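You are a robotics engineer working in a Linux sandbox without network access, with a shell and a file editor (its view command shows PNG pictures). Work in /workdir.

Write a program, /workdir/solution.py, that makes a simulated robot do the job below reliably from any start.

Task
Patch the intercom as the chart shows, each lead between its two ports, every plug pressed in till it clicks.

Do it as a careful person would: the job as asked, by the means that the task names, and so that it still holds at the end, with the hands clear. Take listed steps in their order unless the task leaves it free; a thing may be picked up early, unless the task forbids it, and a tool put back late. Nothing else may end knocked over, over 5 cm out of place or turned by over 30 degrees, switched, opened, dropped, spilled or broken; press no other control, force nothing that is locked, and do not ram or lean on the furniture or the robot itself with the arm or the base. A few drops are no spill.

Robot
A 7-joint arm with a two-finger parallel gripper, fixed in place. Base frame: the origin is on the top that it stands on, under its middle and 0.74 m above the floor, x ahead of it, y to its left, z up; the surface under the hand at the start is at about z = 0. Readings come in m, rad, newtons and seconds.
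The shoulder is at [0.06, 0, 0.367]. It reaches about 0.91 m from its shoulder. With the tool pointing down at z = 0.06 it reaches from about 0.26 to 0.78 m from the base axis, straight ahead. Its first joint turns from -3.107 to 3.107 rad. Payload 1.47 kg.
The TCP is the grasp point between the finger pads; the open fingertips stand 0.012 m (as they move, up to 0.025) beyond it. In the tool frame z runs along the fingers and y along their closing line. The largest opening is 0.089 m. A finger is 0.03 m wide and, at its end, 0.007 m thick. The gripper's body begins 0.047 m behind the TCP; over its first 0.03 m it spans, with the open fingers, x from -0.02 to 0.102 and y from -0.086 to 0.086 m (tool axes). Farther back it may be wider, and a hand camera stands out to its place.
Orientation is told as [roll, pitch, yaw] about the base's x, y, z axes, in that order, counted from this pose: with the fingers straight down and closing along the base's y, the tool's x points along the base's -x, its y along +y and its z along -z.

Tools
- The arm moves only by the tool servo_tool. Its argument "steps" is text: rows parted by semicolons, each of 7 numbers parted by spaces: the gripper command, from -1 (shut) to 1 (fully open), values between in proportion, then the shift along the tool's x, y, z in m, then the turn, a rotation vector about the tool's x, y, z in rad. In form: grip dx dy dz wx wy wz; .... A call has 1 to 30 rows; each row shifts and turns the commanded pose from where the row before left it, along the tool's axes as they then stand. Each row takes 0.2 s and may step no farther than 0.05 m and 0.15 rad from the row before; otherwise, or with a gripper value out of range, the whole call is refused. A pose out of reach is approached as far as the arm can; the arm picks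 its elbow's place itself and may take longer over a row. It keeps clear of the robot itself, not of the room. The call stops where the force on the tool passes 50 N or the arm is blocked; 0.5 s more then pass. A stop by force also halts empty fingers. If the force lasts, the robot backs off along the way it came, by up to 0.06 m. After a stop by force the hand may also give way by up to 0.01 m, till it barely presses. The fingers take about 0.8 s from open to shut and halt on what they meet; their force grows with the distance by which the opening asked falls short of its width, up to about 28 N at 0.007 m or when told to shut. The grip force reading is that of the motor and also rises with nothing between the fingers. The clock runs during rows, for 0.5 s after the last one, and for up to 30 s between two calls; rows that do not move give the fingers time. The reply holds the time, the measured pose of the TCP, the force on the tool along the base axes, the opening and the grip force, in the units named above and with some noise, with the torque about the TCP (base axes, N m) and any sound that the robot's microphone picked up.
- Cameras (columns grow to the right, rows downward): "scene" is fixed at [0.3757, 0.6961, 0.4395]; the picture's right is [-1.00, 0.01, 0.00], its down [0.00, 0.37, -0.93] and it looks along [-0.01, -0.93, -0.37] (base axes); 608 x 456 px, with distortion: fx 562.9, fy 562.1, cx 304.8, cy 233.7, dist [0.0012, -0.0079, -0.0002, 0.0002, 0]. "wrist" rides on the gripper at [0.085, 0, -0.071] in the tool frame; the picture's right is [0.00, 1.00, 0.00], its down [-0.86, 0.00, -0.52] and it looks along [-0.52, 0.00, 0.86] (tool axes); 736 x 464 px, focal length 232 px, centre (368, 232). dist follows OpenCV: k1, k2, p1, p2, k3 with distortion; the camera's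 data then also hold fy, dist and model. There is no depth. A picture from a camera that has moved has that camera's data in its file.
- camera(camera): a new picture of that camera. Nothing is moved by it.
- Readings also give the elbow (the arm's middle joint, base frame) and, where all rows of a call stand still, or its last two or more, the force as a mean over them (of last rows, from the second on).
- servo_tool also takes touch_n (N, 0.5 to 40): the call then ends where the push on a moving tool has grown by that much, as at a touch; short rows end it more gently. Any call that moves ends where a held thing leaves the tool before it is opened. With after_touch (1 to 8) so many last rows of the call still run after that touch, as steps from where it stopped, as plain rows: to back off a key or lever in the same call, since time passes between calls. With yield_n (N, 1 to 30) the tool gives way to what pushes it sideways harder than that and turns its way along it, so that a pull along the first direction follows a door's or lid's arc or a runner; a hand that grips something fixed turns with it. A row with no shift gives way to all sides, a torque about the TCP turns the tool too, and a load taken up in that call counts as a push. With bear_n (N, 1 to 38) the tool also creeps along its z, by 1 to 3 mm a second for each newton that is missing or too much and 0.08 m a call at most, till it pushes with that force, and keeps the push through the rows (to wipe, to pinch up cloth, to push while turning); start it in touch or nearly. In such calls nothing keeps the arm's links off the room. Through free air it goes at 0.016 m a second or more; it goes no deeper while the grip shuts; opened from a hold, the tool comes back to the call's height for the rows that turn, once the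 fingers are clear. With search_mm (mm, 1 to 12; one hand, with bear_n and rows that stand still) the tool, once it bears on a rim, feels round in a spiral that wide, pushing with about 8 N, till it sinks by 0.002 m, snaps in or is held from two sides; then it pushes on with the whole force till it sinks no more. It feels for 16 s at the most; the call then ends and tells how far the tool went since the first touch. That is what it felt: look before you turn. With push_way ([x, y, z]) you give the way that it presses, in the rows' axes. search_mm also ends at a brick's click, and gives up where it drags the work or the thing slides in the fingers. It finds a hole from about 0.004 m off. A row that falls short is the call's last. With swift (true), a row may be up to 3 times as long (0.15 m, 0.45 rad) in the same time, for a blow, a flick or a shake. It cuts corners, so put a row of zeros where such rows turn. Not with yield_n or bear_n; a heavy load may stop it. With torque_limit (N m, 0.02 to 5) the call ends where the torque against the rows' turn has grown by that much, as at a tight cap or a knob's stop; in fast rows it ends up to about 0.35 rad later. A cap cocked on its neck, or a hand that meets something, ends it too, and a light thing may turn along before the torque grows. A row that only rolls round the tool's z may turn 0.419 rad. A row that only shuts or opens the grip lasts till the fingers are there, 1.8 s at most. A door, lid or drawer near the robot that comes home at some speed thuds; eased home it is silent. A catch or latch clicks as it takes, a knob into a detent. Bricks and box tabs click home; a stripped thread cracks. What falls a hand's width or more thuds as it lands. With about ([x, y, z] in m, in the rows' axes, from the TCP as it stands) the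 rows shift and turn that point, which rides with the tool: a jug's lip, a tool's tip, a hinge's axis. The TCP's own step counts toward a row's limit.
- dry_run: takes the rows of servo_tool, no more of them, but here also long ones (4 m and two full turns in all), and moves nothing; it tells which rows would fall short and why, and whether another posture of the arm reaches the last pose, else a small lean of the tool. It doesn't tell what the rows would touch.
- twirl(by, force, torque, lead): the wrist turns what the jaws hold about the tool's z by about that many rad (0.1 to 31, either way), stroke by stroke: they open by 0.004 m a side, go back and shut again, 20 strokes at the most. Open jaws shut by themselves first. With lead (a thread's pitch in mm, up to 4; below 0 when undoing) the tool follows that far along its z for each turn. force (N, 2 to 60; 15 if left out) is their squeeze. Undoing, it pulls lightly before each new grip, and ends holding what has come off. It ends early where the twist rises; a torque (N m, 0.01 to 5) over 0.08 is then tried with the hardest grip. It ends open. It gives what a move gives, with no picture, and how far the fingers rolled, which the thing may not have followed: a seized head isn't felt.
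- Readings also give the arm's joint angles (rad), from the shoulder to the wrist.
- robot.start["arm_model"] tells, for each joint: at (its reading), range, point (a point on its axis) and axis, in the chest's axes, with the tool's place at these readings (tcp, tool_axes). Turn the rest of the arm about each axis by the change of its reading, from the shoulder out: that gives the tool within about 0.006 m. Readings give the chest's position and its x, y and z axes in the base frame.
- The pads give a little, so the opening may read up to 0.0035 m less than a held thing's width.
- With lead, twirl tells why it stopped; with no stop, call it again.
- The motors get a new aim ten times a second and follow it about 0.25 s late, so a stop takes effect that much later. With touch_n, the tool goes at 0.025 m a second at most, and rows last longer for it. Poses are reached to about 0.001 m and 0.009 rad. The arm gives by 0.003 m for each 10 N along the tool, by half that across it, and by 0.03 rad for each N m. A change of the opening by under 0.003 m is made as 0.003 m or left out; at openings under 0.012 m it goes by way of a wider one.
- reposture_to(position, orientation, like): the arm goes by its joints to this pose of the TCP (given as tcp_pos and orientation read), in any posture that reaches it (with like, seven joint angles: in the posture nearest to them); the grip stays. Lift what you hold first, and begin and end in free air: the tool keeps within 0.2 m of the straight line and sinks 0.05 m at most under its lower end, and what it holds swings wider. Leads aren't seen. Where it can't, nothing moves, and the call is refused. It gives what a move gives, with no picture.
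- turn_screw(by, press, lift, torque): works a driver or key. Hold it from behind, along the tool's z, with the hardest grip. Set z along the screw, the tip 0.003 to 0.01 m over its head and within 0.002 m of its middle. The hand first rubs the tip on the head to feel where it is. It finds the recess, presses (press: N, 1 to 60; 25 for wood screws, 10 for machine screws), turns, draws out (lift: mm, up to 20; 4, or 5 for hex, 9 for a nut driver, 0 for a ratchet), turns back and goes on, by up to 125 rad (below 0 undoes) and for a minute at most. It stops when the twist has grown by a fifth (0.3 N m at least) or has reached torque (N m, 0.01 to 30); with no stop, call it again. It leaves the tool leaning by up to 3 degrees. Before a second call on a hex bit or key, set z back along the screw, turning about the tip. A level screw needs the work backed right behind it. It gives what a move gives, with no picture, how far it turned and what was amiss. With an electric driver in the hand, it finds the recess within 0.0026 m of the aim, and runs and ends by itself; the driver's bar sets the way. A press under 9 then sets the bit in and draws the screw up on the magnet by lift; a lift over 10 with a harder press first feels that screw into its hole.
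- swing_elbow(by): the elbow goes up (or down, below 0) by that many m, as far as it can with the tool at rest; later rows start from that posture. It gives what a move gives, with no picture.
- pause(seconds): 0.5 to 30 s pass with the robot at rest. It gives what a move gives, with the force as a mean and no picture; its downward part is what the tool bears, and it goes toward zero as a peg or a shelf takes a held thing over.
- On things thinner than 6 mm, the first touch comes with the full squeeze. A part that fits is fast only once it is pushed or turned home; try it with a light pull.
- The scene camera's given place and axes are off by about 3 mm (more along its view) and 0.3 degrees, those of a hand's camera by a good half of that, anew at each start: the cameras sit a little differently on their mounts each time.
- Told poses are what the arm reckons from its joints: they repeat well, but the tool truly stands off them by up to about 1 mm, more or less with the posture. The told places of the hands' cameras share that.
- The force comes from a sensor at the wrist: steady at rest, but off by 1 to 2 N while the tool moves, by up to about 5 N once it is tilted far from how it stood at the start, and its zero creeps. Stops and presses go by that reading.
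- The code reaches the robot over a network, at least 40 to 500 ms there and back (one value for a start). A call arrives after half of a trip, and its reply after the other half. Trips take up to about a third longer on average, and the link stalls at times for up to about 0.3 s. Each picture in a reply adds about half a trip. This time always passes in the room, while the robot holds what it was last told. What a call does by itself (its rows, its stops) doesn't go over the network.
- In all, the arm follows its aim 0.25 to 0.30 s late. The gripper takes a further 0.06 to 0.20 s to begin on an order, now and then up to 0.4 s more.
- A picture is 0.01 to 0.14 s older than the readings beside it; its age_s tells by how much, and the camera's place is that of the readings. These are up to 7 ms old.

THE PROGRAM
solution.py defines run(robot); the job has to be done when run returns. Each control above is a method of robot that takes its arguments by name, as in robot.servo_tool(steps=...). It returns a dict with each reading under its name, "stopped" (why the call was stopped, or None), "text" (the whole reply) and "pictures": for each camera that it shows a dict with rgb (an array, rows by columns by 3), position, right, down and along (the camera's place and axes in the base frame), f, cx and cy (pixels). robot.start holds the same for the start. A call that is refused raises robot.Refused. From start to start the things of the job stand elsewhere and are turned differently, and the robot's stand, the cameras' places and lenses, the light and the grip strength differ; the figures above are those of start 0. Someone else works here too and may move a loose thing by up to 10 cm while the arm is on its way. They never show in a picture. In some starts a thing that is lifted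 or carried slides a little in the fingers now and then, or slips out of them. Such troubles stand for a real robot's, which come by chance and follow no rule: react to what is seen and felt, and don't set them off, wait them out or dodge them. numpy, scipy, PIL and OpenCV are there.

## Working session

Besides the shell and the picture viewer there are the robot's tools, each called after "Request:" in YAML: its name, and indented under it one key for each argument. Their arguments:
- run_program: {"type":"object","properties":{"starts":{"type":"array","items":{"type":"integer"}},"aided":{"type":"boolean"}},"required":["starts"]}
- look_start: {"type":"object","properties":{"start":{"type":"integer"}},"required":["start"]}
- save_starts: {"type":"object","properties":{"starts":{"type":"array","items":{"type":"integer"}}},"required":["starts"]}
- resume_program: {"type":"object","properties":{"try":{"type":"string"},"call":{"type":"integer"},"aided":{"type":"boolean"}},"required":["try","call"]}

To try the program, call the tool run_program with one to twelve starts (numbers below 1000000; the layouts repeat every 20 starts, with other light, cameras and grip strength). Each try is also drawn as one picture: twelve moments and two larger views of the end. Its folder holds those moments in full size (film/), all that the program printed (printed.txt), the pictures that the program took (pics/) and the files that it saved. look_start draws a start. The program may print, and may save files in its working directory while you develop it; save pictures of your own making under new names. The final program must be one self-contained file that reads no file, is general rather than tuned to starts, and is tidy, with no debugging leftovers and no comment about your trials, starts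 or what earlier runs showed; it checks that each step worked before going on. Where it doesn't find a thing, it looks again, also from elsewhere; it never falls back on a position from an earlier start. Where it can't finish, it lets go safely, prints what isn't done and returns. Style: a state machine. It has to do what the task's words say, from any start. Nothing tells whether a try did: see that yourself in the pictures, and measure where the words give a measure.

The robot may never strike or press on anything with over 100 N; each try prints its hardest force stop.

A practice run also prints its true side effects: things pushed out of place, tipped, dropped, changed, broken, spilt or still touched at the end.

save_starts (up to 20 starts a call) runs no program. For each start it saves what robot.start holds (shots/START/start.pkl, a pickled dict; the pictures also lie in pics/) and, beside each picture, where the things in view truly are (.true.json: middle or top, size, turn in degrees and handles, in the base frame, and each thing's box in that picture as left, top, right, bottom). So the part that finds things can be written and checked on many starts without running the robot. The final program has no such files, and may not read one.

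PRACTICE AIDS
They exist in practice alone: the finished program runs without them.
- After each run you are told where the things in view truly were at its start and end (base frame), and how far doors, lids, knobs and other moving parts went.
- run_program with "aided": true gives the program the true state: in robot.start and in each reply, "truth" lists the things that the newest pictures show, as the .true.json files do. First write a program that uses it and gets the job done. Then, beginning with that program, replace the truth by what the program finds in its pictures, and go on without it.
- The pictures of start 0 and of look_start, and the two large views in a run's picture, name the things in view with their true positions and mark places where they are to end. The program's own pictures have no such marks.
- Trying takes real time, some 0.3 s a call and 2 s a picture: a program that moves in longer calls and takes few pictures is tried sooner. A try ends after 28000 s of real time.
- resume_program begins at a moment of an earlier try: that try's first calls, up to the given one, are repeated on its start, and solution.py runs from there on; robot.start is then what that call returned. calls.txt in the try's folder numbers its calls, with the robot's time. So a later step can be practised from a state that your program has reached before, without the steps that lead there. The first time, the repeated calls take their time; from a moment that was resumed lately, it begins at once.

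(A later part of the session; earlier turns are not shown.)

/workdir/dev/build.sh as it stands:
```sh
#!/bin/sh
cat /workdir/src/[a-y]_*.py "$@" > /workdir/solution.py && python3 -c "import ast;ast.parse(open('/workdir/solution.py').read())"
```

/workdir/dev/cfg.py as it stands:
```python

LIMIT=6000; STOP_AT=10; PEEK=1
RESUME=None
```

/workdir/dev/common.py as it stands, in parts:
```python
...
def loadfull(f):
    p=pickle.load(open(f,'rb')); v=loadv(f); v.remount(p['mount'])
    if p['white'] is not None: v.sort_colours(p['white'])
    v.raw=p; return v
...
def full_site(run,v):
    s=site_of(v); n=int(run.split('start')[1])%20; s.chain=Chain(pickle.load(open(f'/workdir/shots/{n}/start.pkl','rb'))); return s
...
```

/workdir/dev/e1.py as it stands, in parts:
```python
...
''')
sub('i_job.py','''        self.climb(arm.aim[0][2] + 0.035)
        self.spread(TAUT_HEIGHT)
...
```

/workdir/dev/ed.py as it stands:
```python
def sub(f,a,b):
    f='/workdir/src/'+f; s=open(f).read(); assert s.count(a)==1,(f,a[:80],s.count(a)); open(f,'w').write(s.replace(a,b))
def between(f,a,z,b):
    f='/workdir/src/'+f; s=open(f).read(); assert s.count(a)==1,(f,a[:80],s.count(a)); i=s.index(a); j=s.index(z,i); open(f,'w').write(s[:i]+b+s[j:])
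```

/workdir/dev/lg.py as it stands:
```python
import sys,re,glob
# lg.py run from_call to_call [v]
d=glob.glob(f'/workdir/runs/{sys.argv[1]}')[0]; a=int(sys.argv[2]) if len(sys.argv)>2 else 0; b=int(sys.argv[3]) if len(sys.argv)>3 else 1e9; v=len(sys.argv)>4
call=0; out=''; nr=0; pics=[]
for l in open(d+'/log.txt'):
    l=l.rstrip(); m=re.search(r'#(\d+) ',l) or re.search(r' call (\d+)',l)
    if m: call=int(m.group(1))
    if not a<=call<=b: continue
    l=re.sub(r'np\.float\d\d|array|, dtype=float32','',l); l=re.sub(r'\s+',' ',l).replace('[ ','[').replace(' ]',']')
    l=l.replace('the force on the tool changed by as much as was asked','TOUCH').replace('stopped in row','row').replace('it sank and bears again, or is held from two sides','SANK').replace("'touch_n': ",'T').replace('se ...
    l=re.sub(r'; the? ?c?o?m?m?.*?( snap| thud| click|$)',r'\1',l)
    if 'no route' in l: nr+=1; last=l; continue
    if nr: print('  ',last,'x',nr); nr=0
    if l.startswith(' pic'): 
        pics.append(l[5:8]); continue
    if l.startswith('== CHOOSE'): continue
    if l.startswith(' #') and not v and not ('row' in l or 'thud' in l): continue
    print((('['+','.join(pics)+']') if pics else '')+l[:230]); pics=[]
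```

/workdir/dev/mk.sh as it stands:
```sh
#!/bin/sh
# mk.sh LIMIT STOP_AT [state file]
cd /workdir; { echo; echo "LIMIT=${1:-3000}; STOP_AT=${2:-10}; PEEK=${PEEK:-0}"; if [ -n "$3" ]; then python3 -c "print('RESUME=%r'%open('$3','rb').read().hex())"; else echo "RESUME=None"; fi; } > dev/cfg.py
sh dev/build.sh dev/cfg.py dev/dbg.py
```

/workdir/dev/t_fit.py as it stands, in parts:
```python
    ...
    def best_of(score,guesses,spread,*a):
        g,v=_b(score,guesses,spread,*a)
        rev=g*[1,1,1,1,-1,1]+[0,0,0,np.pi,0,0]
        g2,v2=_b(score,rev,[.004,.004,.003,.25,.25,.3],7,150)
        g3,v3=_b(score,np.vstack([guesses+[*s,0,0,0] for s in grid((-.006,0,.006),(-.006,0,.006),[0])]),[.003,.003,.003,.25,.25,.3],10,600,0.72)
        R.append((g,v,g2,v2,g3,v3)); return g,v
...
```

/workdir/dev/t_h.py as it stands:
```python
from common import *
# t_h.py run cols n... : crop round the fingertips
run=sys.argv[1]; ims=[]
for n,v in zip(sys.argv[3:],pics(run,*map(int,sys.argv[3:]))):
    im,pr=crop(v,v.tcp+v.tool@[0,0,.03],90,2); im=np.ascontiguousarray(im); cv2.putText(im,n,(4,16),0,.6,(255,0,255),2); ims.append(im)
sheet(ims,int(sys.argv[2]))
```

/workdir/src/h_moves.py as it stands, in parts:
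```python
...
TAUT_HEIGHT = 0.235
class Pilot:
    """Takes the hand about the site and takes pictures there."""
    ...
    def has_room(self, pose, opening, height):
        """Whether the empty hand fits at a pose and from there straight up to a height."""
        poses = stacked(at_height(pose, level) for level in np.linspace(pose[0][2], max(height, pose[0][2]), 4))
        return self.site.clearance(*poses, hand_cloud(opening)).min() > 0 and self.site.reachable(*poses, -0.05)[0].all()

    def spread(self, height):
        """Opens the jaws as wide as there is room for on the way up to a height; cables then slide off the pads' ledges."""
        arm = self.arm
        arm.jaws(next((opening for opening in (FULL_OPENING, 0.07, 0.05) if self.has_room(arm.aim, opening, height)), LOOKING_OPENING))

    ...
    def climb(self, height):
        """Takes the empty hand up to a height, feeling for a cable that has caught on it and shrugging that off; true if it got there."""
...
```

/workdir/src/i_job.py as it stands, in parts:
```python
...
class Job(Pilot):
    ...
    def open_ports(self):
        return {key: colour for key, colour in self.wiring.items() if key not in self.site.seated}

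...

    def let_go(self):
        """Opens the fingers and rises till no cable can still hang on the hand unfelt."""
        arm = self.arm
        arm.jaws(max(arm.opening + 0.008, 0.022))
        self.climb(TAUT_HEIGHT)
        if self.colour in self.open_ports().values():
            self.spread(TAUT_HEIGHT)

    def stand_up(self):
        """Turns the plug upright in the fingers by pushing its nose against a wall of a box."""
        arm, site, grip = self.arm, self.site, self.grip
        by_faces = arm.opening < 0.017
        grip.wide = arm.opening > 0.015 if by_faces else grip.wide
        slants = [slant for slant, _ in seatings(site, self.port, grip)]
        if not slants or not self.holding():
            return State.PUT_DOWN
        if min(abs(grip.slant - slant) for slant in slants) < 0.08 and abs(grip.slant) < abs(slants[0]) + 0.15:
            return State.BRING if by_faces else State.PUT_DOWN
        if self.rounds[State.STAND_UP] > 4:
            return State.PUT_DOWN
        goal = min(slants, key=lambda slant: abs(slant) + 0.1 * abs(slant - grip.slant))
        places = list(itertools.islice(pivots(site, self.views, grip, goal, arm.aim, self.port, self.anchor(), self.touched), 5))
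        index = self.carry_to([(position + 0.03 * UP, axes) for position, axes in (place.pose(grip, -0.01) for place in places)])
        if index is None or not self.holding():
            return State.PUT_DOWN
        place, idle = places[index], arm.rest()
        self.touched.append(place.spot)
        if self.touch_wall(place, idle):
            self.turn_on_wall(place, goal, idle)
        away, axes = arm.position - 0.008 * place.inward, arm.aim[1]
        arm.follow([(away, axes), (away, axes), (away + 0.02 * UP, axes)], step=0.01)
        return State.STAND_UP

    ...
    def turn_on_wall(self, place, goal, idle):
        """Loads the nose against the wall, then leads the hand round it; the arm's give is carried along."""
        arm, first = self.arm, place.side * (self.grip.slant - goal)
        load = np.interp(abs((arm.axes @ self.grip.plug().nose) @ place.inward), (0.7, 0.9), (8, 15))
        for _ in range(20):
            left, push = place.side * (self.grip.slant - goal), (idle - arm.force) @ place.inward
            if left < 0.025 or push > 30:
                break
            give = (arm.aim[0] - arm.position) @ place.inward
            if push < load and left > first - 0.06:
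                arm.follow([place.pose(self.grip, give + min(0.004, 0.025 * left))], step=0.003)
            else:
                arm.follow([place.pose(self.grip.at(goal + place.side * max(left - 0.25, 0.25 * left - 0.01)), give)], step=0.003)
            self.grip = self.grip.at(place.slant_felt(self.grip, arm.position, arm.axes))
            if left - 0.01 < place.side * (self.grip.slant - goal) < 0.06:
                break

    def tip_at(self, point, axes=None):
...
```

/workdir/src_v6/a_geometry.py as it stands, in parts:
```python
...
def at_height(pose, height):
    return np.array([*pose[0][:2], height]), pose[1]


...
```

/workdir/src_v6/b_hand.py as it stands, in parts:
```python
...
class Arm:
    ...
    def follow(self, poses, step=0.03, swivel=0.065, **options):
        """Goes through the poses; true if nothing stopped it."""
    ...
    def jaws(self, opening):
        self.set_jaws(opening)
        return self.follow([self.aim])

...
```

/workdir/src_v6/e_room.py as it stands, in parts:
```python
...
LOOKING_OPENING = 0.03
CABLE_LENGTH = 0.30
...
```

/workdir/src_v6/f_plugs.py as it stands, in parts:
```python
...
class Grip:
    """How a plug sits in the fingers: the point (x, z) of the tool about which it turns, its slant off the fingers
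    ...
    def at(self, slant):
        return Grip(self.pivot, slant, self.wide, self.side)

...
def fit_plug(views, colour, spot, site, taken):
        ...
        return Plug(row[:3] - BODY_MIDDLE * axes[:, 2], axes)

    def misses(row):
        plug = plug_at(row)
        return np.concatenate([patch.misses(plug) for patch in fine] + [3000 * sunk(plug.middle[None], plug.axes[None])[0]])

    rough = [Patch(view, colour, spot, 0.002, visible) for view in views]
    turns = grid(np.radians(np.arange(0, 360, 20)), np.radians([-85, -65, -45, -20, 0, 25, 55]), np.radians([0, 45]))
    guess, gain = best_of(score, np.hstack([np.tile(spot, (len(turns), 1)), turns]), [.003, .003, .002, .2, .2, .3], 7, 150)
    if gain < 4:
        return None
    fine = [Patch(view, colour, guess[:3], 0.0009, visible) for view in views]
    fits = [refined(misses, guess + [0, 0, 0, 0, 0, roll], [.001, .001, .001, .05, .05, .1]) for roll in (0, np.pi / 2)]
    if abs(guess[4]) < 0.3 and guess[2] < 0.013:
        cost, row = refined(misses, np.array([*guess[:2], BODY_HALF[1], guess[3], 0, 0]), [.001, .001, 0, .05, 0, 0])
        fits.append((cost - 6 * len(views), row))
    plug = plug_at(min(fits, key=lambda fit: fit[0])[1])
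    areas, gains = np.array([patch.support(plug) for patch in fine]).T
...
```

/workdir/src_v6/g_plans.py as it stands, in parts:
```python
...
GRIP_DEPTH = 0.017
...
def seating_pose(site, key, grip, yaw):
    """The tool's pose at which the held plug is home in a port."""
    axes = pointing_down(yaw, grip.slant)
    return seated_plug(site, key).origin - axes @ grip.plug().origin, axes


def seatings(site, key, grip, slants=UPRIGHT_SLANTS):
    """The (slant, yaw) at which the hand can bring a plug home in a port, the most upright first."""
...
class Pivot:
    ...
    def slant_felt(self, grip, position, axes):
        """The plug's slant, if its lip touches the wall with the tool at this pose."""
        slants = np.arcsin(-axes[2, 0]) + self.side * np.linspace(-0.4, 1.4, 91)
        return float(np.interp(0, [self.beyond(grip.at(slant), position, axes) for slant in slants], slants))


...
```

```bash
cd /workdir && python3 dev/lg.py 032_start2 575 600 v | cut -c1-170; python3 dev/lg.py 032_start2 655 690 v| cut -c1-170
```

```text
 #575 t1279 n1 [0.278 -0.064 0.086] F [-0.4 0.5 0.6] w 0.0299 J 0.1 -0.4 -0.7
 #576 t1281 n2 {T6} [0.279 -0.064 0.077] F [1.1 -0.3 2.4] w 0.0304 J 0.1 -0.4 -0.6
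 #577 t1282 n30 {T4.5} [0.278 -0.064 0.089] F [0. 0.3 -0.7] w 0.0296 J 0.1 -0.3 -0.7 row 5: TOUCH
 SHRUG side(tool) [-0.1 -1. 0.1] T [-0.26 0.03 0.02]
 #578 t1284 n1 [0.278 -0.064 0.087] F [-0.5 0.6 0.5] w 0.0299 J 0.1 -0.3 -0.7
 #579 t1285 n3 {T6} [0.278 -0.064 0.074] F [1.1 0. 1.8] w 0.0304 J 0.1 -0.4 -0.6
 #580 t1287 n14 {T3} [0.29 -0.075 0.074] F [-1.2 1.3 0.9] w 0.0299 J 0.0 -0.9 -0.2 row 5: TOUCH
 #581 t1289 n30 {T4.5} [0.29 -0.075 0.09] F [-0.7 0.9 0.] w 0.0299 J 0.0 -0.8 -0.4 row 5: TOUCH
 SHRUG side(tool) [-0.6 0.7 0.2] T [-0.25 0.01 0.01]
 #582 t1291 n1 [0.29 -0.074 0.088] F [-0.9 0.9 0.7] w 0.0299 J 0.0 -0.8 -0.3
 #583 t1292 n3 {T6} [0.29 -0.074 0.085] F [-0.9 0.7 0.6] w 0.0299 J 0.0 -0.8 -0.3 row 3: TOUCH
 #584 t1294 n13 {T3} [0.287 -0.054 0.085] F [0.5 -0.3 -1.1] w 0.0299 J 0.0 -0.2 -0.9 row 6: TOUCH
== FIND_PLUG orange (0, 1) call 584 t 1294 real 1948
 #585 t1296 n1 [0.288 -0.055 0.087] F [1.3 -0.8 -3.1] w 0.0299 J 0.0 -0.2 -0.9
 #586 t1297 n26 {T3.0} [0.288 -0.054 0.094] F [1.1 -0.7 -1.2] w 0.0296 J 0.0 -0.1 -0.9 row 3: TOUCH
 #587 t1298 n1 [0.287 -0.054 0.091] F [0.1 -0.3 -0.1] w 0.0299 J 0.0 -0.1 -0.9
 #588 t1300 n1 {T6} [0.287 -0.054 0.087] F [-0.3 0.3 0.7] w 0.0299 J 0.0 -0.2 -0.9
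 #589 t1301 n26 {T3.0} [0.287 -0.054 0.093] F [0.5 -0.4 -0.9] w 0.0299 J 0.0 -0.1 -0.9 row 3: TOUCH
 SHRUG side(tool) [0.4 0.9 -0.1] T [-0.17 0.01 0.05]
 #590 t1302 n1 [0.287 -0.054 0.091] F [0. 0.2 0.5] w 0.0299 J 0.0 -0.1 -0.9
 #591 t1304 n1 {T6} [0.287 -0.054 0.087] F [-0.5 0.4 1.] w 0.0299 J 0.0 -0.2 -0.9
 #592 t1305 n13 {T3} [0.284 -0.053 0.088] F [0.3 -0.7 0.] w 0.0299 J 0.0 -0.1 -0.9 row 3: TOUCH
 #593 t1307 n26 {T3.5} [0.283 -0.053 0.093] F [0.1 0. 0.2] w 0.0299 J 0.0 -0.1 -0.9 row 3: TOUCH
 SHRUG side(tool) [0.4 0.9 -0.1] T [-0.15 0. 0.07]
 #594 t1308 n1 [0.283 -0.053 0.091] F [-0.2 0.2 0.9] w 0.0299 J 0.0 -0.1 -0.9
 #595 t1309 n1 {T6} [0.284 -0.053 0.089] F [0. 0.6 3.4] w 0.0299 J 0.0 -0.1 -0.9
 #596 t1311 n12 {T3} [0.281 -0.051 0.09] F [0.1 0.1 1.8] w 0.0299 J 0.0 -0.1 -0.9 row 3: TOUCH
 #597 t1312 n25 {T4.0} [0.281 -0.051 0.095] F [-1. 0.8 0.8] w 0.0299 J 0.0 -0.1 -0.9 row 3: TOUCH
 SHRUG side(tool) [-0.7 0.7 -0.] T [-0.25 0.03 0.01]
[070] #599 t1315 n1 [0.281 -0.051 0.093] F [-1. 0.9 0.9] w 0.0299 J 0.0 -0.1 -0.9
 #600 t1316 n2 {T6} [0.281 -0.051 0.088] F [-0.9 0.9 1.] w 0.0299 J 0.0 -0.1 -0.9
 #655 t1443 n2 [0.329 -0.046 0.084] F [-1.7 0.7 0.9] w 0.016 J -0.1 0.2 -2.7
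 #656 t1444 n4 {T4} [0.318 -0.035 0.084] F [-1.6 0.6 0.6] w 0.016 J -0.1 0.2 -2.7
== PRESS orange (0, 1) call 656 t 1444 real 2240
 #657 t1446 n3 [0.318 -0.035 0.084] F [-1.6 0.7 0.4] w 0.016 J -0.1 0.2 -2.7
 #658 t1448 n9 {T7} [0.318 -0.035 0.077] F [-1.6 0.8 0.3] w 0.016 J -0.0 0.2 -2.7 row 6: TOUCH
 #659 t1450 n4 [0.318 -0.035 0.077] F [-2.8 0.9 4.3] w 0.016 J -0.0 0.2 -2.7
 #660 t1452 n4 [0.318 -0.035 0.077] F [-3.3 0.5 10.1] w 0.016 J -0.0 0.2 -2.7
 #661 t1454 n4 [0.318 -0.035 0.076] F [-2.8 -0.1 11.9] w 0.016 J -0.0 0.2 -2.7
 #662 t1456 n4 [0.317 -0.035 0.073] F [-1.7 2.5 9.4] w 0.016 J -0.0 0.3 -2.7
 #663 t1457 n4 [0.317 -0.035 0.071] F [-1.1 -0.5 11.1] w 0.016 J -0.0 0.3 -2.7 snap
== RELEASE orange (0, 1) call 663 t 1457 real 2267
 #664 t1459 n2 [0.317 -0.035 0.071] F [0.9 -0.6 0.7] w 0.016 J -0.0 0.3 -2.7
 #665 t1461 n1 [0.316 -0.035 0.071] F [-1.6 0.7 1.] w 0.024 J -0.0 0.3 -2.7
 #666 t1462 n1 [0.316 -0.034 0.074] F [-1.6 0.7 0.6] w 0.024 J -0.0 0.2 -2.7
 #667 t1464 n30 {T3.0} [0.317 -0.034 0.086] F [-1.5 0.7 0.3] w 0.024 J -0.1 0.2 -2.6 row 5: TOUCH
 #668 t1465 n1 [0.317 -0.034 0.085] F [-1.7 0.8 0.7] w 0.024 J -0.1 0.2 -2.6
 #669 t1466 n2 {T6} [0.317 -0.034 0.074] F [-1.8 0.7 0.8] w 0.024 J -0.0 0.2 -2.7
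 #670 t1468 n30 {T3.0} [0.317 -0.035 0.091] F [-1.6 0.7 0.4] w 0.024 J -0.1 0.1 -2.6 row 6: TOUCH
 SHRUG side(tool) [0.9 -0.4 0.] T [-0.09 -0.26 0.01]
[079] #672 t1470 n1 [0.316 -0.035 0.089] F [-1.5 1. 0.6] w 0.024 J -0.1 0.1 -2.6
 #673 t1472 n4 {T6} [0.316 -0.034 0.073] F [-1.5 0.4 1.4] w 0.024 J -0.0 0.2 -2.7
 #674 t1480 n30 {T3.5} [0.315 -0.033 0.221] F [-1.7 0.9 0.6] w 0.024 J -0.1 0.0 -2.5
 #675 t1481 n3 {T3.5} [0.315 -0.033 0.235] F [-1.7 0.9 0.8] w 0.024 J -0.1 -0.0 -2.5
 #676 t1483 n1 [0.315 -0.033 0.235] F [-1.7 0.8 0.6] w 0.0884 J -0.1 -0.0 -2.5
== INSPECT orange (0, 1) call 676 t 1483 real 2311
 #677 t1485 n1 [0.315 -0.033 0.235] F [-1.6 0.8 0.6] w 0.0299 J -0.1 -0.0 -2.5
 #678 repost t1487 n1 [0.375 -0.098 0.199] F [-1.6 1.1 1.] w 0.0299 J -0.0 -0.1 -2.6
[080] #680 repost t1490 n1 [0.539 -0.112 0.203] F [-1.4 0.8 0.8] w 0.0299 J 0.0 0.2 -2.7
[081] #682 repost t1493 n1 [0.311 -0.162 0.199] F [-1.6 0.8 0.7] w 0.0299 J -0.0 -0.1 -2.9
[082] #684 repost t1497 n1 [0.465 -0.274 0.195] F [-1.7 0.7 0.8] w 0.0299 J 0.0 0.3 -2.7
[083] shift [-2.4]
 shift [-0.2]
 shift [-1.1]
 shift [-0.3]
 shift [-1.5]
 shift [-2.4]
 shift [-3.]
 shift None
 shift [-0.8]
== FIND_PLUG red (0, 2) call 685 t 1497 real 2326
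 #686 repost t1501 n1 [0.43 -0.029 0.204] F [-1.7 0.7 0.7] w 0.0299 J 0.0 -0.0 -1.9
[084] #688 repost t1503 n1 [0.286 0.068 0.199] F [-1.2 0.6 0.7] w 0.0299 J -0.0 -0.2 -1.2
[085] #690 repost t1507 n1 [0.288 -0.115 0.209] F [-1.6 0.9 0.7] w 0.0299 J -0.0 -0.0 -2.8
[086] plug [0.28 0.01 0.009] nose [-0.75 -0.66 0.01] x.up 0.52 err [0.3 0.4 -0.6] 1deg
 grasps 0 []
```

```bash
cd /workdir && python3 dev/lg.py 032_start2 520 574 v | cut -c1-130 | tail -48; ls runs/032_start2 | grep "^06[4-9]\|^07[01]"; python3 dev/t_h.py 032_start2 3 65 66 67 68 69 70
```

```text
 #533 t1210 n1 [0.284 -0.07 0.074] F [-1.1 0.8 0.3] w 0.0219 J 0.1 -0.7 -0.5
 #534 t1211 n30 {T3.0} [0.284 -0.07 0.087] F [-1.1 1.1 -0.2] w 0.0219 J 0.1 -0.5 -0.6 row 5: TOUCH
 #535 t1213 n1 [0.284 -0.07 0.084] F [-1.2 0.9 0.8] w 0.0219 J 0.1 -0.5 -0.6
 #536 t1214 n2 {T6} [0.284 -0.07 0.074] F [-1.3 0.9 0.9] w 0.0219 J 0.1 -0.6 -0.5
 #537 t1216 n30 {T3.0} [0.285 -0.071 0.087] F [-1.3 0.9 0.] w 0.0219 J 0.1 -0.5 -0.6 row 5: TOUCH
 SHRUG side(tool) [0.3 -0.9 -0.1] T [-0.29 0.06 0.01]
[069] #539 t1218 n1 [0.284 -0.07 0.084] F [-1.4 0.9 0.7] w 0.0219 J 0.1 -0.5 -0.6
 #540 t1219 n3 {T6} [0.284 -0.069 0.074] F [-1.4 1. 0.7] w 0.0219 J 0.1 -0.7 -0.5
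 #541 t1221 n12 {T3} [0.289 -0.076 0.074] F [-1.6 1.1 0.8] w 0.0299 J 0.0 -0.9 -0.3 row 4: TOUCH
 #542 t1223 n30 {T3.5} [0.287 -0.076 0.09] F [-0.9 0.7 -0.6] w 0.0299 J 0.1 -0.7 -0.4 row 6: TOUCH
 SHRUG side(tool) [0.7 0.7 -0.1] T [-0.26 0.06 0.02]
 #543 t1224 n1 [0.288 -0.076 0.088] F [-1.3 0.9 0.5] w 0.0299 J 0.1 -0.7 -0.4
 #544 t1226 n3 {T6} [0.287 -0.076 0.083] F [-1.1 0.9 0.2] w 0.0299 J 0.1 -0.8 -0.4 row 3: TOUCH
 #545 t1228 n13 {T3} [0.276 -0.075 0.082] F [-0.2 0.8 -0.4] w 0.0299 J 0.1 -0.6 -0.5 row 5: TOUCH
 #546 t1229 n30 {T4.0} [0.276 -0.075 0.085] F [0. 0.7 -0.8] w 0.0299 J 0.1 -0.6 -0.5 row 3: TOUCH
 SHRUG side(tool) [-0.8 -0.6 0.2] T [-0.27 -0. 0.04]
 #547 t1231 n1 [0.275 -0.075 0.084] F [-0.6 0.7 0.2] w 0.0299 J 0.1 -0.6 -0.5
 #548 t1232 n2 {T6} [0.275 -0.075 0.074] F [-1. 1. 0.7] w 0.0299 J 0.1 -0.7 -0.4
 #549 t1234 n9 {T3} [0.296 -0.069 0.074] F [-2.5 2.1 -0.3] w 0.0304 J -0.0 -0.9 -0.3 row 6: TOUCH
 #550 t1237 n30 {T4.5} [0.296 -0.07 0.101] F [-0.3 1. -1.2] w 0.0299 J 0.0 -0.5 -0.6 row 8: TOUCH
 #551 t1238 n1 [0.296 -0.07 0.099] F [-0.6 1. 0.4] w 0.0299 J 0.0 -0.6 -0.6
 #552 t1239 n2 {T6} [0.296 -0.07 0.089] F [-1. 1.1 0.4] w 0.0299 J 0.0 -0.7 -0.5
 #553 t1241 n30 {T4.5} [0.297 -0.069 0.101] F [-0.5 1.2 -0.7] w 0.0299 J 0.0 -0.5 -0.6 row 5: TOUCH
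 SHRUG side(tool) [0.6 0.8 0.] T [-0.28 0.03 -0.]
 #554 t1242 n1 [0.297 -0.07 0.1] F [-0.8 0.8 0.3] w 0.0299 J 0.0 -0.5 -0.6
 #555 t1245 n6 {T6} [0.297 -0.069 0.083] F [-1. 0.9 0.8] w 0.0299 J 0.0 -0.8 -0.4 row 6: TOUCH
 #556 t1247 n15 {T3} [0.281 -0.068 0.083] F [-0.3 0.7 -0.4] w 0.0299 J 0.1 -0.5 -0.6 row 6: TOUCH
 #557 t1248 n30 {T4.5} [0.281 -0.068 0.089] F [0. 0.6 -0.6] w 0.0299 J 0.1 -0.4 -0.6 row 3: TOUCH
 #558 t1250 n1 [0.281 -0.068 0.087] F [-0.3 0.6 0.3] w 0.0299 J 0.1 -0.4 -0.6
 #559 t1251 n2 {T6} [0.28 -0.067 0.076] F [-1. 0.7 0.7] w 0.0299 J 0.1 -0.5 -0.6
 #560 t1253 n30 {T4.5} [0.281 -0.068 0.09] F [0.3 0.3 -1.4] w 0.0299 J 0.1 -0.4 -0.7 row 5: TOUCH
 SHRUG side(tool) [0.9 -0.3 -0.2] T [-0.23 0.02 0.03]
 #561 t1254 n1 [0.281 -0.068 0.089] F [-0.2 0.6 0.] w 0.0299 J 0.1 -0.4 -0.6
 #562 t1256 n3 {T6} [0.281 -0.068 0.074] F [-1.1 0.9 0.5] w 0.0299 J 0.1 -0.6 -0.5
 #563 t1258 n30 {T4.5} [0.281 -0.068 0.089] F [-0.4 0.5 -0.2] w 0.0299 J 0.1 -0.4 -0.6 row 5: TOUCH
 SHRUG side(tool) [-0.9 -0.3 0.2] T [-0.25 0.03 0.02]
 #564 t1259 n1 [0.281 -0.068 0.087] F [-0.6 0.6 0.3] w 0.0299 J 0.1 -0.4 -0.6
 #565 t1261 n3 {T6} [0.28 -0.068 0.074] F [-1.1 1. 0.8] w 0.0299 J 0.1 -0.6 -0.5
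 #566 t1263 n5 {T3} [0.299 -0.06 0.074] F [-1.4 1.1 0.6] w 0.0299 J 0.0 -0.7 -0.5
 #567 t1266 n30 {T4.5} [0.3 -0.061 0.107] F [-0.1 0.1 -1.1] w 0.0296 J 0.1 -0.2 -0.8 row 9: TOUCH
 #568 t1267 n1 [0.299 -0.06 0.105] F [-0.4 0.2 -0.4] w 0.0299 J 0.1 -0.2 -0.8
 #569 t1268 n2 {T6} [0.299 -0.06 0.096] F [-0.8 0.8 0.5] w 0.0299 J 0.1 -0.3 -0.8
 #570 t1270 n28 {T4.5} [0.299 -0.061 0.111] F [0.3 -0.3 -1.5] w 0.0296 J 0.1 -0.2 -0.8 row 5: TOUCH
 SHRUG side(tool) [0.7 0.7 -0.] T [-0.25 0.03 0.01]
 #571 t1272 n1 [0.298 -0.061 0.109] F [0.1 0. -0.6] w 0.0296 J 0.1 -0.2 -0.8
 #572 t1274 n6 {T6} [0.299 -0.06 0.081] F [-1.1 0.9 0.9] w 0.0299 J 0.1 -0.6 -0.6
 #573 t1276 n16 {T3} [0.278 -0.064 0.081] F [-0.2 0.4 -0.1] w 0.0299 J 0.1 -0.4 -0.7 row 7: TOUCH
 #574 t1278 n30 {T4.5} [0.278 -0.064 0.089] F [0. 0.4 -0.4] w 0.0299 J 0.1 -0.3 -0.7 row 4: TOUCH
064_find_plug_red.pkl
065_grasp_red.pkl
066_stand_up_red.pkl
067_feel_lid_red.pkl
068_feel_lid_red.pkl
069_release_red.pkl
070_find_plug_orange.pkl
071_find_plug_orange.pkl
```

View /workdir/dev/v.png

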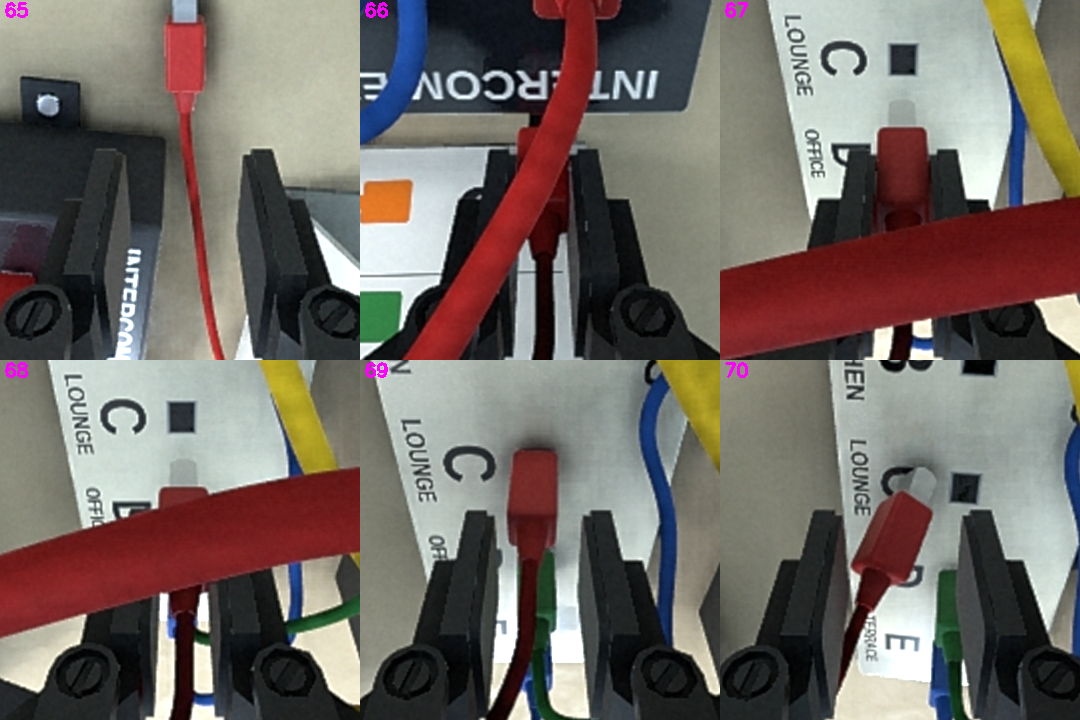

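```bash
cd /workdir && cat > dev/e2.py <<'EOF'
import sys; sys.path.insert(0,'/workdir/dev')
from ed import *
sub('f_plugs.py','''    guess, gain = best_of(score, np.hstack([np.tile(spot, (len(turns), 1)), turns]), [.003, .003, .002, .2, .2, .3], 7, 150)
''','''    first = best_of(score, np.hstack([np.tile(spot, (len(turns), 1)), turns]), [.003, .003, .002, .2, .2, .3], 7, 150)
    end_for_end = best_of(score, first[0] * [1, 1, 1, 1, -1, 1] + [0, 0, 0, np.pi, 0, 0], [.004, .004, .003, .25, .25, .3], 7, 150)
    guess, gain = max(first, end_for_end, key=lambda found: found[1])
''')
between('i_job.py','''            if push < load and left > first - 0.06:''','''            if left - 0.01 < place.side''','''            if push < load and left > first - 0.06:
                pose = place.pose(self.grip, give + min(0.004, 0.025 * left))
            else:
                pose = place.pose(self.grip.at(goal + place.side * max(left - 0.25, 0.25 * left - 0.01)), give)
            if not arm.follow([pose], step=0.003, touch_n=15) or (idle - arm.force) @ place.inward < 1.5:
                break
            self.grip = self.grip.at(place.slant_felt(self.grip, arm.position, arm.axes))
''')
between('i_job.py','''    def let_go(self):''','''    def stand_up(self):''','''    def let_go(self):
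        """Opens the fingers and rises till no cable can still hang on the hand unfelt."""
        arm, anchor = self.arm, self.anchor()
        arm.jaws(max(arm.opening + 0.008, 0.022))
        if self.climb(TAUT_HEIGHT) and self.colour in self.open_ports().values():
            spare = 0 if anchor is None else (CABLE_LENGTH + 0.03) ** 2 - np.sum((arm.position - anchor)[:2] ** 2)
            heights = np.arange(0.075 + np.sqrt(max(spare, 0)), TAUT_HEIGHT, -0.03)
            height = next((height for height in heights if self.has_room(arm.aim, LOOKING_OPENING, height)), TAUT_HEIGHT)
            self.spread(height)
            self.climb(height)

''')
EOF
python3 dev/e2.py && cat > dev/t_hr.py <<'EOF'
exec(open('/workdir/dev/common.py').read())
for run in ('032_start2','032_start3','032_start5','032_start7'):
    f=sorted(glob.glob(f'/workdir/runs/{run}/*feel_lid*.pkl'))[0]; v=loadfull(f); s=full_site(run,v); P=Pilot.__new__(Pilot); P.site=s; o=[]
    for key in itertools.product((0,1),range(5)):
        for wide in (True,False):
            g=Grip((0.006,GRIP_DEPTH),0,wide,1)
            for sl,yaw in seatings(s,key,g)[:2]:
                pose=at_height(seating_pose(s,key,g.at(sl),yaw),0.235)
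                o.append(next((round(float(h),2) for h in np.arange(.405,.235,-.03) if P.has_room(pose,.03,h)),0))
    print(run,collections.Counter(o))
EOF
python3 dev/t_hr.py
```

```text
032_start2 Counter({0.41: 31, 0: 5, 0.28: 3, 0.25: 1})
032_start3 Counter({0.41: 32, 0: 6, 0.31: 1, 0.25: 1})
032_start5 Counter({0.41: 32, 0: 6, 0.25: 1, 0.28: 1})
032_start7 Counter({0.41: 40})
```

```bash
cd /workdir && PEEK=1 sh dev/mk.sh 6500 10
```

```text
(no output)
```

Request:
run_program:
  starts: [8,12,13,14,15,16,18,19]
  aided: true

```text
start 8: the program ran to its end; ended at 1588 s after 712 calls; force stops 0; side effects: none; picture: runs/034_start8/film.png
truly, at the start (base frame, m): red patch lead middle [0.236, 0.239, 0.003]; red plug middle [0.168, 0.144, 0.007], turned -25.0 degrees; red plug middle [0.206, 0.126, 0.007], turned -25.0 degrees; blue patch lead middle [0.521, -0.206, 0.003]; blue plug middle [0.411, -0.247, 0.007], turned -33.0 degrees; blue plug middle [0.446, -0.27, 0.007], turned -33.0 degrees; yellow patch lead middle [0.308, 0.062, 0.003]; yellow plug middle [0.2, 0.039, 0.007], turned -81.0 degrees; yellow plug middle [0.206, -0.002, 0.007], turned -81.0 degrees; green patch lead middle [0.628, -0.298, 0.003]; green plug middle [0.511, -0.291, 0.007], turned -84.0 degrees; green plug middle [0.516, -0.332, 0.007], turned -84.0 degrees; orange patch lead middle [0.197, 0.385, 0.003]; orange plug middle [0.132, 0.287, 0.007], turned -23.0 degrees; orange plug middle [0.171, 0.271, 0.007], turned -23.0 degrees; patch chart middle [0.644, 0.148, 0.133], turned -48.0 degrees
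truly, at the end (base frame, m): red patch lead middle [0.474, -0.002, 0.111]; red plug middle [0.424, -0.07, 0.042], turned -44.0 degrees; red plug middle [0.453, 0.098, 0.068], turned -45.0 degrees; blue patch lead middle [0.436, -0.036, 0.082]; blue plug middle [0.488, 0.064, 0.067], turned 136.0 degrees; blue plug middle [0.495, -0.141, 0.042], turned 135.0 degrees; yellow patch lead middle [0.434, -0.032, 0.066]; yellow plug middle [0.353, 0.0, 0.042], turned 135.0 degrees; yellow plug middle [0.523, 0.028, 0.067], turned -45.0 degrees; green patch lead middle [0.545, -0.097, 0.112]; green plug middle [0.459, -0.105, 0.042], turned 135.0 degrees; green plug middle [0.558, -0.007, 0.067], turned -45.0 degrees; orange patch lead middle [0.521, -0.028, 0.088]; orange plug middle [0.593, -0.042, 0.069], turned -45.0 degrees; orange plug middle [0.389, -0.036, 0.043], turned -45.0 degrees; patch chart middle [0.644, 0.148, 0.133], turned -48.0 degrees
BMC Y0:fgsssblwpR Y1:+ R1:+ R0:fgssblwlwlwpR O0:fgssbllwlwpR O1:fgsssblwpR B0:fgssbllwpR B1:fgssbllwpR G0:fgssbllwpR G1:fgssbllwlwpRI | seated 10 t 1588 real 2531 Counter({'snap': 10, 'shrug': 1})

start 12: the program ran to its end; ended at 2002 s after 983 calls; force stops 0; side effects: none; picture: runs/034_start12/film.png
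truly, at the start (base frame, m): red patch lead middle [0.279, 0.515, 0.009]; red plug middle [0.164, 0.497, 0.007], turned -69.0 degrees; red plug middle [0.179, 0.458, 0.007], turned -69.0 degrees; blue patch lead middle [0.431, -0.117, 0.024]; blue plug middle [0.357, -0.093, 0.007], turned -89.0 degrees; blue plug middle [0.358, -0.135, 0.007], turned -89.0 degrees; yellow patch lead middle [0.286, 0.378, 0.003]; yellow plug middle [0.169, 0.385, 0.007], turned -83.0 degrees; yellow plug middle [0.174, 0.344, 0.007], turned -83.0 degrees; green patch lead middle [0.346, -0.17, 0.003]; green plug middle [0.227, -0.167, 0.007], turned -76.0 degrees; green plug middle [0.237, -0.208, 0.007], turned -76.0 degrees; orange patch lead middle [0.388, 0.497, 0.003]; orange plug middle [0.289, 0.559, 0.007], turned -112.0 degrees; orange plug middle [0.274, 0.519, 0.007], turned -112.0 degrees; patch chart middle [0.565, 0.112, 0.133], turned -97.0 degrees
truly, at the end (base frame, m): red patch lead middle [0.313, 0.219, 0.084]; red plug middle [0.25, 0.149, 0.042], turned 90.0 degrees; red plug middle [0.39, 0.25, 0.067], turned -89.0 degrees; blue patch lead middle [0.34, 0.129, 0.094]; blue plug middle [0.25, 0.051, 0.043], turned -90.0 degrees; blue plug middle [0.39, 0.2, 0.067], turned -89.0 degrees; yellow patch lead middle [0.359, 0.242, 0.086]; yellow plug middle [0.39, 0.15, 0.067], turned -89.0 degrees; yellow plug middle [0.25, 0.25, 0.042], turned 89.0 degrees; green patch lead middle [0.325, 0.128, 0.077]; green plug middle [0.25, 0.1, 0.042], turned 90.0 degrees; green plug middle [0.39, 0.1, 0.067], turned 90.0 degrees; orange patch lead middle [0.307, 0.123, 0.146]; orange plug middle [0.25, 0.199, 0.042], turned 90.0 degrees; orange plug middle [0.39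, 0.05, 0.067], turned 90.0 degrees; patch chart middle [0.565, 0.112, 0.133], turned -97.0 degrees
BMC B0:fgssbllwlwlwpR B1:fcg B1:fcg B1:fcgm B1:fg B1:fgsd B1:fcgm B1:+ G0:fgsssblwpR G1:fgssbllwpR Y0:fgssbllwpR Y1:f Y1:fgssblwlwpR R1:fgssbllwpR R0:fgsssbllwlwlwlwpR O0:fgssbllwlwpR O1:+I | seated 10 t 2002 real 3051 Counter({'shrug': 13, 'snap': 10})

start 13: the program ran to its end; ended at 3593 s after 1872 calls; force stops 1, the hardest at 50 N; side effects: none; picture: runs/034_start13/film.png
truly, at the start (base frame, m): red patch lead middle [0.289, 0.023, 0.004]; blue patch lead middle [0.287, -0.49, 0.003]; blue plug middle [0.17, -0.502, 0.007], turned -72.0 degrees; blue plug middle [0.183, -0.542, 0.007], turned -72.0 degrees; yellow patch lead middle [0.282, -0.044, 0.005]; yellow plug middle [0.172, -0.079, 0.007], turned -61.0 degrees; yellow plug middle [0.19, -0.117, 0.007], turned -62.0 degrees; green patch lead middle [0.16, -0.58, 0.003]; green plug middle [0.043, -0.606, 0.007], turned -53.0 degrees; green plug middle [0.068, -0.64, 0.007], turned -53.0 degrees; orange patch lead middle [0.288, 0.179, 0.003]; orange plug middle [0.212, 0.091, 0.007], turned -51.0 degrees
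truly, at the end (base frame, m): red patch lead middle [0.215, -0.219, 0.068]; red plug middle [0.29, -0.201, 0.067], turned -89.0 degrees; red plug middle [0.15, -0.3, 0.042], turned 90.0 degrees; blue patch lead middle [0.246, -0.373, 0.092]; blue plug middle [0.15, -0.4, 0.042], turned -89.0 degrees; blue plug middle [0.29, -0.251, 0.067], turned -90.0 degrees; yellow patch lead middle [0.242, -0.231, 0.071]; yellow plug middle [0.15, -0.2, 0.042], turned -90.0 degrees; yellow plug middle [0.29, -0.301, 0.067], turned 89.0 degrees; green patch lead middle [0.193, -0.391, 0.102]; green plug middle [0.15, -0.349, 0.042], turned 90.0 degrees; green plug middle [0.29, -0.349, 0.067], turned -90.0 degrees; orange patch lead middle [0.197, -0.379, 0.078]; orange plug middle [0.15, -0.252, 0.045], turned 90.0 degrees; orange plug middle [0.29, -0.398, 0.07], turned 90.0 degrees
BMC Y0:+ Y1:fc Y1:fc Y1:fc Y1:fc Y1:fc Y1:fc Y1:UgmI Y0:fgssssbd Y0:fgsssssblwpR Y1:fcgm Y1:fcgm Y1:+ R1:fg R1:fcg R1:fg R1:fcg R1:fg R1:fcg R1:fcg R1:fcgm R1:fgssbllwpR R0:fcgm R0:fcg R0:fcgm R0:fgssbllwpR O0:fgssssblwpR O1:fgssbllwpR B0:fgsssbllwlwlwpR B1:fcg B1:fcg B1:fc B1:fcg B1:fc B1:fc B1:UgmI B0:fgsssbd B0:fgssbllwpR B1:fg B1:fcgm B1:fgssbllwlwpR G0:fgssbllwpR G1:fcg G1:fcgm G1:fgssblllwpRI | seated 10 t 3593 real 5148 Counter({'snap': 12, 'shrug': 9, 'pop': 2})

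start 14: the program ran to its end; ended at 2067 s after 1022 calls; force stops 0; side effects: none; picture: runs/034_start14/film.png
truly, at the start (base frame, m): red patch lead middle [0.411, 0.11, 0.003]; red plug middle [0.317, 0.18, 0.007], turned -116.0 degrees; red plug middle [0.299, 0.142, 0.007], turned -116.0 degrees; blue patch lead middle [0.223, -0.327, 0.003]; blue plug middle [0.142, -0.243, 0.007], turned -124.0 degrees; blue plug middle [0.118, -0.278, 0.007], turned -124.0 degrees; yellow patch lead middle [0.279, 0.009, 0.019]; yellow plug middle [0.197, 0.077, 0.007], turned -122.0 degrees; yellow plug middle [0.174, 0.042, 0.007], turned -122.0 degrees; green patch lead middle [0.313, -0.477, 0.003]; green plug middle [0.218, -0.409, 0.007], turned -115.0 degrees; green plug middle [0.2, -0.447, 0.007], turned -115.0 degrees; orange patch lead middle [0.422, 0.348, 0.003]; orange plug middle [0.309, 0.316, 0.007], turned -64.0 degrees; orange plug middle [0.328, 0.279, 0.007], turned -64.0 degrees; patch chart middle [0.593, -0.115, 0.133], turned -89.0 degrees
truly, at the end (base frame, m): red patch lead middle [0.349, -0.103, 0.082]; red plug middle [0.25, -0.149, 0.042], turned -89.0 degrees; red plug middle [0.39, -0.05, 0.068], turned -90.0 degrees; blue patch lead middle [0.296, -0.15, 0.097]; blue plug middle [0.25, -0.25, 0.042], turned 90.0 degrees; blue plug middle [0.39, -0.1, 0.067], turned -90.0 degrees; yellow patch lead middle [0.292, -0.142, 0.093]; yellow plug middle [0.25, -0.05, 0.042], turned -90.0 degrees; yellow plug middle [0.39, -0.151, 0.068], turned -90.0 degrees; green patch lead middle [0.358, -0.223, 0.083]; green plug middle [0.25, -0.2, 0.042], turned 90.0 degrees; green plug middle [0.391, -0.2, 0.068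], turned -90.0 degrees; orange patch lead middle [0.285, -0.175, 0.065]; orange plug middle [0.39, -0.25, 0.067], turned 91.0 degrees; orange plug middle [0.25, -0.1, 0.042], turned -90.0 degrees
BMC Y0:fgsssblwpR Y1:+ R1:fgssblwlwpR R0:fgssblwlwpR O0:fgssbllwpR O1:fcgm O1:fgssbllwplsblwplsblwpldI O0:fgssbllwpR O1:+ B0:+ B1:fgssblwlwlwlwpR G0:fgssbllwlwlwpR G1:f G1:fgssblwlwpRI | seated 10 t 2067 real 3788 Counter({'shrug': 20, 'snap': 11, 'pop': 1})

start 15: the program ran to its end; ended at 4019 s after 1867 calls; force stops 0; side effects: none; picture: runs/034_start15/film.png
truly, at the start (base frame, m): red patch lead middle [0.285, 0.523, 0.003]; red plug middle [0.177, 0.48, 0.007], turned -58.0 degrees; red plug middle [0.199, 0.445, 0.007], turned -58.0 degrees; blue patch lead middle [0.406, -0.103, 0.003]; blue plug middle [0.303, -0.048, 0.007], turned -108.0 degrees; blue plug middle [0.29, -0.088, 0.007], turned -108.0 degrees; yellow patch lead middle [0.25, 0.317, 0.003]; yellow plug middle [0.156, 0.347, 0.007], turned -125.0 degrees; yellow plug middle [0.132, 0.313, 0.007], turned -125.0 degrees; green patch lead middle [0.46, -0.186, 0.003]; green plug middle [0.345, -0.172, 0.007], turned -87.0 degrees; green plug middle [0.347, -0.214, 0.007], turned -87.0 degrees; orange patch lead middle [0.407, 0.57, 0.004]; orange plug middle [0.308, 0.633, 0.007], turned -111.0 degrees; orange plug middle [0.292, 0.589, 0.007], turned -109.0 degrees
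truly, at the end (base frame, m): red patch lead middle [0.313, 0.215, 0.076]; red plug middle [0.25, 0.15, 0.043], turned -90.0 degrees; red plug middle [0.39, 0.251, 0.067], turned -90.0 degrees; blue patch lead middle [0.296, 0.148, 0.084]; blue plug middle [0.39, 0.199, 0.067], turned 90.0 degrees; blue plug middle [0.25, 0.051, 0.042], turned 90.0 degrees; yellow patch lead middle [0.311, 0.174, 0.1]; yellow plug middle [0.39, 0.15, 0.068], turned -90.0 degrees; yellow plug middle [0.25, 0.25, 0.042], turned 90.0 degrees; green patch lead middle [0.315, 0.148, 0.09]; green plug middle [0.251, 0.101, 0.042], turned 90.0 degrees; green plug middle [0.39, 0.1, 0.067], turned -90.0 degrees; orange patch lead middle [0.339, 0.155, 0.128]; orange plug middle [0.39, 0.051, 0.067], turned -90.0 degrees; orange plug middle [0.25, 0.2, 0.042], turned 90.0 degrees; patch chart middle [0.57, 0.123, 0.133], turned -84.0 degrees
BMCC B0:fgsssssd B0:fgsssssd B0:fgssblwlwpR B1:+ G1:fgssbllwpR G0:+ Y0:+ Y1:fgssbllwlwlwpR R1:fgssbllwpR R0:fgssbllwlwpRI R0:fg R0:fg R0:fg R0:fcg R0:fcgm R0:fg R0:fgsd R0:UgmI R1:fgssbllwpR R0:f R0:fg R0:f R0:f R0:f R0:f R0:UgmI R1:fgssbllwpR R0:f R0:f R0:fcgssbllwlwpR O0:fgssbllwpR O1:fgssblwlwpRI | seated 10 t 4019 real 5459 Counter({'snap': 13, 'shrug': 13, 'pop': 3})

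start 16: the program ran to its end; ended at 2441 s after 1092 calls; force stops 0; side effects: none; picture: runs/034_start16/film.png
truly, at the start (base frame, m): red patch lead middle [0.243, 0.332, 0.008]; red plug middle [0.142, 0.371, 0.007], turned -100.0 degrees; red plug middle [0.135, 0.33, 0.007], turned -100.0 degrees; blue patch lead middle [0.297, -0.049, 0.003]; blue plug middle [0.182, -0.029, 0.007], turned -90.0 degrees; blue plug middle [0.183, -0.071, 0.007], turned -90.0 degrees; yellow patch lead middle [0.394, 0.42, 0.003]; yellow plug middle [0.284, 0.381, 0.007], turned -60.0 degrees; yellow plug middle [0.305, 0.344, 0.007], turned -60.0 degrees; green patch lead middle [0.422, -0.253, 0.003]; green plug middle [0.32, -0.197, 0.007], turned -109.0 degrees; green plug middle [0.307, -0.237, 0.007], turned -109.0 degrees; orange patch lead middle [0.276, 0.528, 0.003]; orange plug middle [0.17, 0.479, 0.007], turned -55.0 degrees; orange plug middle [0.195, 0.445, 0.007], turned -55.0 degrees
truly, at the end (base frame, m): red patch lead middle [0.295, 0.167, 0.084]; red plug middle [0.39, 0.25, 0.068], turned -89.0 degrees; red plug middle [0.25, 0.15, 0.043], turned 90.0 degrees; blue patch lead middle [0.343, 0.19, 0.085]; blue plug middle [0.389, 0.201, 0.068], turned -90.0 degrees; blue plug middle [0.25, 0.199, 0.042], turned 90.0 degrees; yellow patch lead middle [0.346, 0.198, 0.082]; yellow plug middle [0.39, 0.149, 0.068], turned -90.0 degrees; yellow plug middle [0.25, 0.25, 0.042], turned 89.0 degrees; green patch lead middle [0.321, 0.15, 0.065]; green plug middle [0.25, 0.099, 0.043], turned 90.0 degrees; green plug middle [0.39, 0.1, 0.067], turned -90.0 degrees; orange patch lead middle [0.345, -0.006, 0.109]; orange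 plug middle [0.39, 0.051, 0.067], turned -91.0 degrees; orange plug middle [0.25, 0.049, 0.042], turned -90.0 degrees; patch chart middle [0.596, 0.072, 0.133], turned -98.0 degrees
BMC B0:+ B1:fc B1:fc B1:fc B1:fc B1:fc B1:fc B1:UgmI G0:+ G1:fgssbllwpR Y0:fgssbllwpR Y1:fgssbllwpR B0:fgssbllwlwpR B1:fgssbllwlwpR R1:fgssbllwpR R0:fcg R0:fgssbllwlwlwpRI R0:fgssd R0:fgssbllwlwpR O0:fgsssbllwpR O1:fgssbllwpRI | seated 10 t 2441 real 3862 Counter({'snap': 12, 'shrug': 12, 'pop': 2, 'thud': 1})

start 18: the program ran to its end; ended at 2423 s after 1202 calls; force stops 0; side effects: none; picture: runs/034_start18/film.png
truly, at the start (base frame, m): red patch lead middle [0.273, 0.141, 0.003]; blue patch lead middle [0.251, -0.317, 0.003]; blue plug middle [0.133, -0.311, 0.007], turned -55.0 degrees; blue plug middle [0.157, -0.346, 0.007], turned -55.0 degrees; yellow patch lead middle [0.351, 0.042, 0.003]; yellow plug middle [0.242, 0.083, 0.007], turned -102.0 degrees; yellow plug middle [0.234, 0.042, 0.007], turned -102.0 degrees; green patch lead middle [0.271, -0.417, 0.003]; green plug middle [0.154, -0.417, 0.007], turned -80.0 degrees; green plug middle [0.161, -0.458, 0.007], turned -80.0 degrees; orange patch lead middle [0.403, 0.265, 0.003]; orange plug middle [0.287, 0.283, 0.007], turned -89.0 degrees; orange plug middle [0.288, 0.241, 0.007], turned -89.0 degrees; patch chart middle [0.617, -0.208, 0.133], turned -92.0 degrees
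truly, at the end (base frame, m): red patch lead middle [0.31, -0.141, 0.082]; red plug middle [0.39, -0.05, 0.067], turned 90.0 degrees; red plug middle [0.25, -0.149, 0.042], turned -90.0 degrees; blue patch lead middle [0.365, -0.2, 0.086]; blue plug middle [0.251, -0.25, 0.042], turned 89.0 degrees; blue plug middle [0.39, -0.101, 0.067], turned 90.0 degrees; yellow patch lead middle [0.332, -0.137, 0.092]; yellow plug middle [0.39, -0.149, 0.069], turned -90.0 degrees; yellow plug middle [0.25, -0.051, 0.042], turned -90.0 degrees; green patch lead middle [0.314, -0.257, 0.108]; green plug middle [0.25, -0.2, 0.042], turned 91.0 degrees; green plug middle [0.39, -0.2, 0.067], turned -90.0 degrees; orange patch lead middle [0.277, -0.185, 0.076]; orange plug middle [0.25, -0.1, 0.042], turned 89.0 degrees; orange plug middle [0.39, -0.249, 0.067], turned -89.0 degrees; patch chart middle [0.617, -0.208, 0.133], turned -92.0 degrees
BMCCCC Y0:fgssblwlwpR Y1:fgssblwlwpR R1:fgsd R1:fgsd R1:fgsd R1:fgsd R1:fcgm R1:fgssbllwpR R0:+ O0:fgssblwlwpR O1:fgssbllwpR B0:fgssblwlwpR B1:fcgm B1:fgssbllwllwlwlwlwplssblsbllwplsbd B1:fgssbllwlwlwlwpR G0:fgssblwlwlwlwpR G1:fgssbllwlwlwlwlwplwplwlwpld G1:fgssblwlwlwlwpRI | seated 10 t 2423 real 4245 Counter({'shrug': 11, 'snap': 10})

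start 19: the program ran to its end; ended at 81 s after 34 calls; force stops 0; side effects: none; picture: runs/034_start19/film.png
truly, at the start (base frame, m): red patch lead middle [0.2, 0.071, 0.004]; red plug middle [0.172, 0.005, 0.007], turned -70.0 degrees; red plug middle [0.186, -0.034, 0.007], turned -70.0 degrees; blue patch lead middle [0.558, -0.194, 0.003]; blue plug middle [0.464, -0.265, 0.007], turned -38.0 degrees; blue plug middle [0.497, -0.291, 0.007], turned -38.0 degrees; yellow patch lead middle [0.305, 0.144, 0.003]; yellow plug middle [0.224, 0.059, 0.007], turned -34.0 degrees; yellow plug middle [0.259, 0.036, 0.007], turned -34.0 degrees; green patch lead middle [0.768, -0.147, 0.003]; green plug middle [0.675, -0.222, 0.007], turned -28.0 degrees; green plug middle [0.712, -0.242, 0.007], turned -28.0 degrees; orange patch lead middle [0.272, 0.363, 0.003]; orange plug middle [0.188, 0.281, 0.007], turned -35.0 degrees; orange plug middle [0.222, 0.257, 0.007], turned -35.0 degrees; patch chart middle [0.694, 0.103, 0.133], turned -47.0 degrees
truly, at the end (base frame, m): red patch lead middle [0.2, 0.071, 0.004]; red plug middle [0.172, 0.005, 0.007], turned -70.0 degrees; red plug middle [0.186, -0.034, 0.007], turned -70.0 degrees; blue patch lead middle [0.558, -0.194, 0.003]; blue plug middle [0.464, -0.265, 0.007], turned -38.0 degrees; blue plug middle [0.497, -0.291, 0.007], turned -38.0 degrees; yellow patch lead middle [0.305, 0.144, 0.003]; yellow plug middle [0.224, 0.059, 0.007], turned -34.0 degrees; yellow plug middle [0.259, 0.036, 0.007], turned -34.0 degrees; green patch lead middle [0.768, -0.147, 0.003]; green plug middle [0.675, -0.222, 0.007], turned -28.0 degrees; green plug middle [0.712, -0.242,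 0.007], turned -28.0 degrees; orange patch lead middle [0.272, 0.363, 0.003]; orange plug middle [0.188, 0.281, 0.007], turned -35.0 degrees; orange plug middle [0.222, 0.257, 0.007], turned -35.0 degrees; patch chart middle [0.694, 0.103, 0.133], turned -47.0 degrees
BMCCCCCCCCC | seated 0 t 81 real 126 Counter()
```

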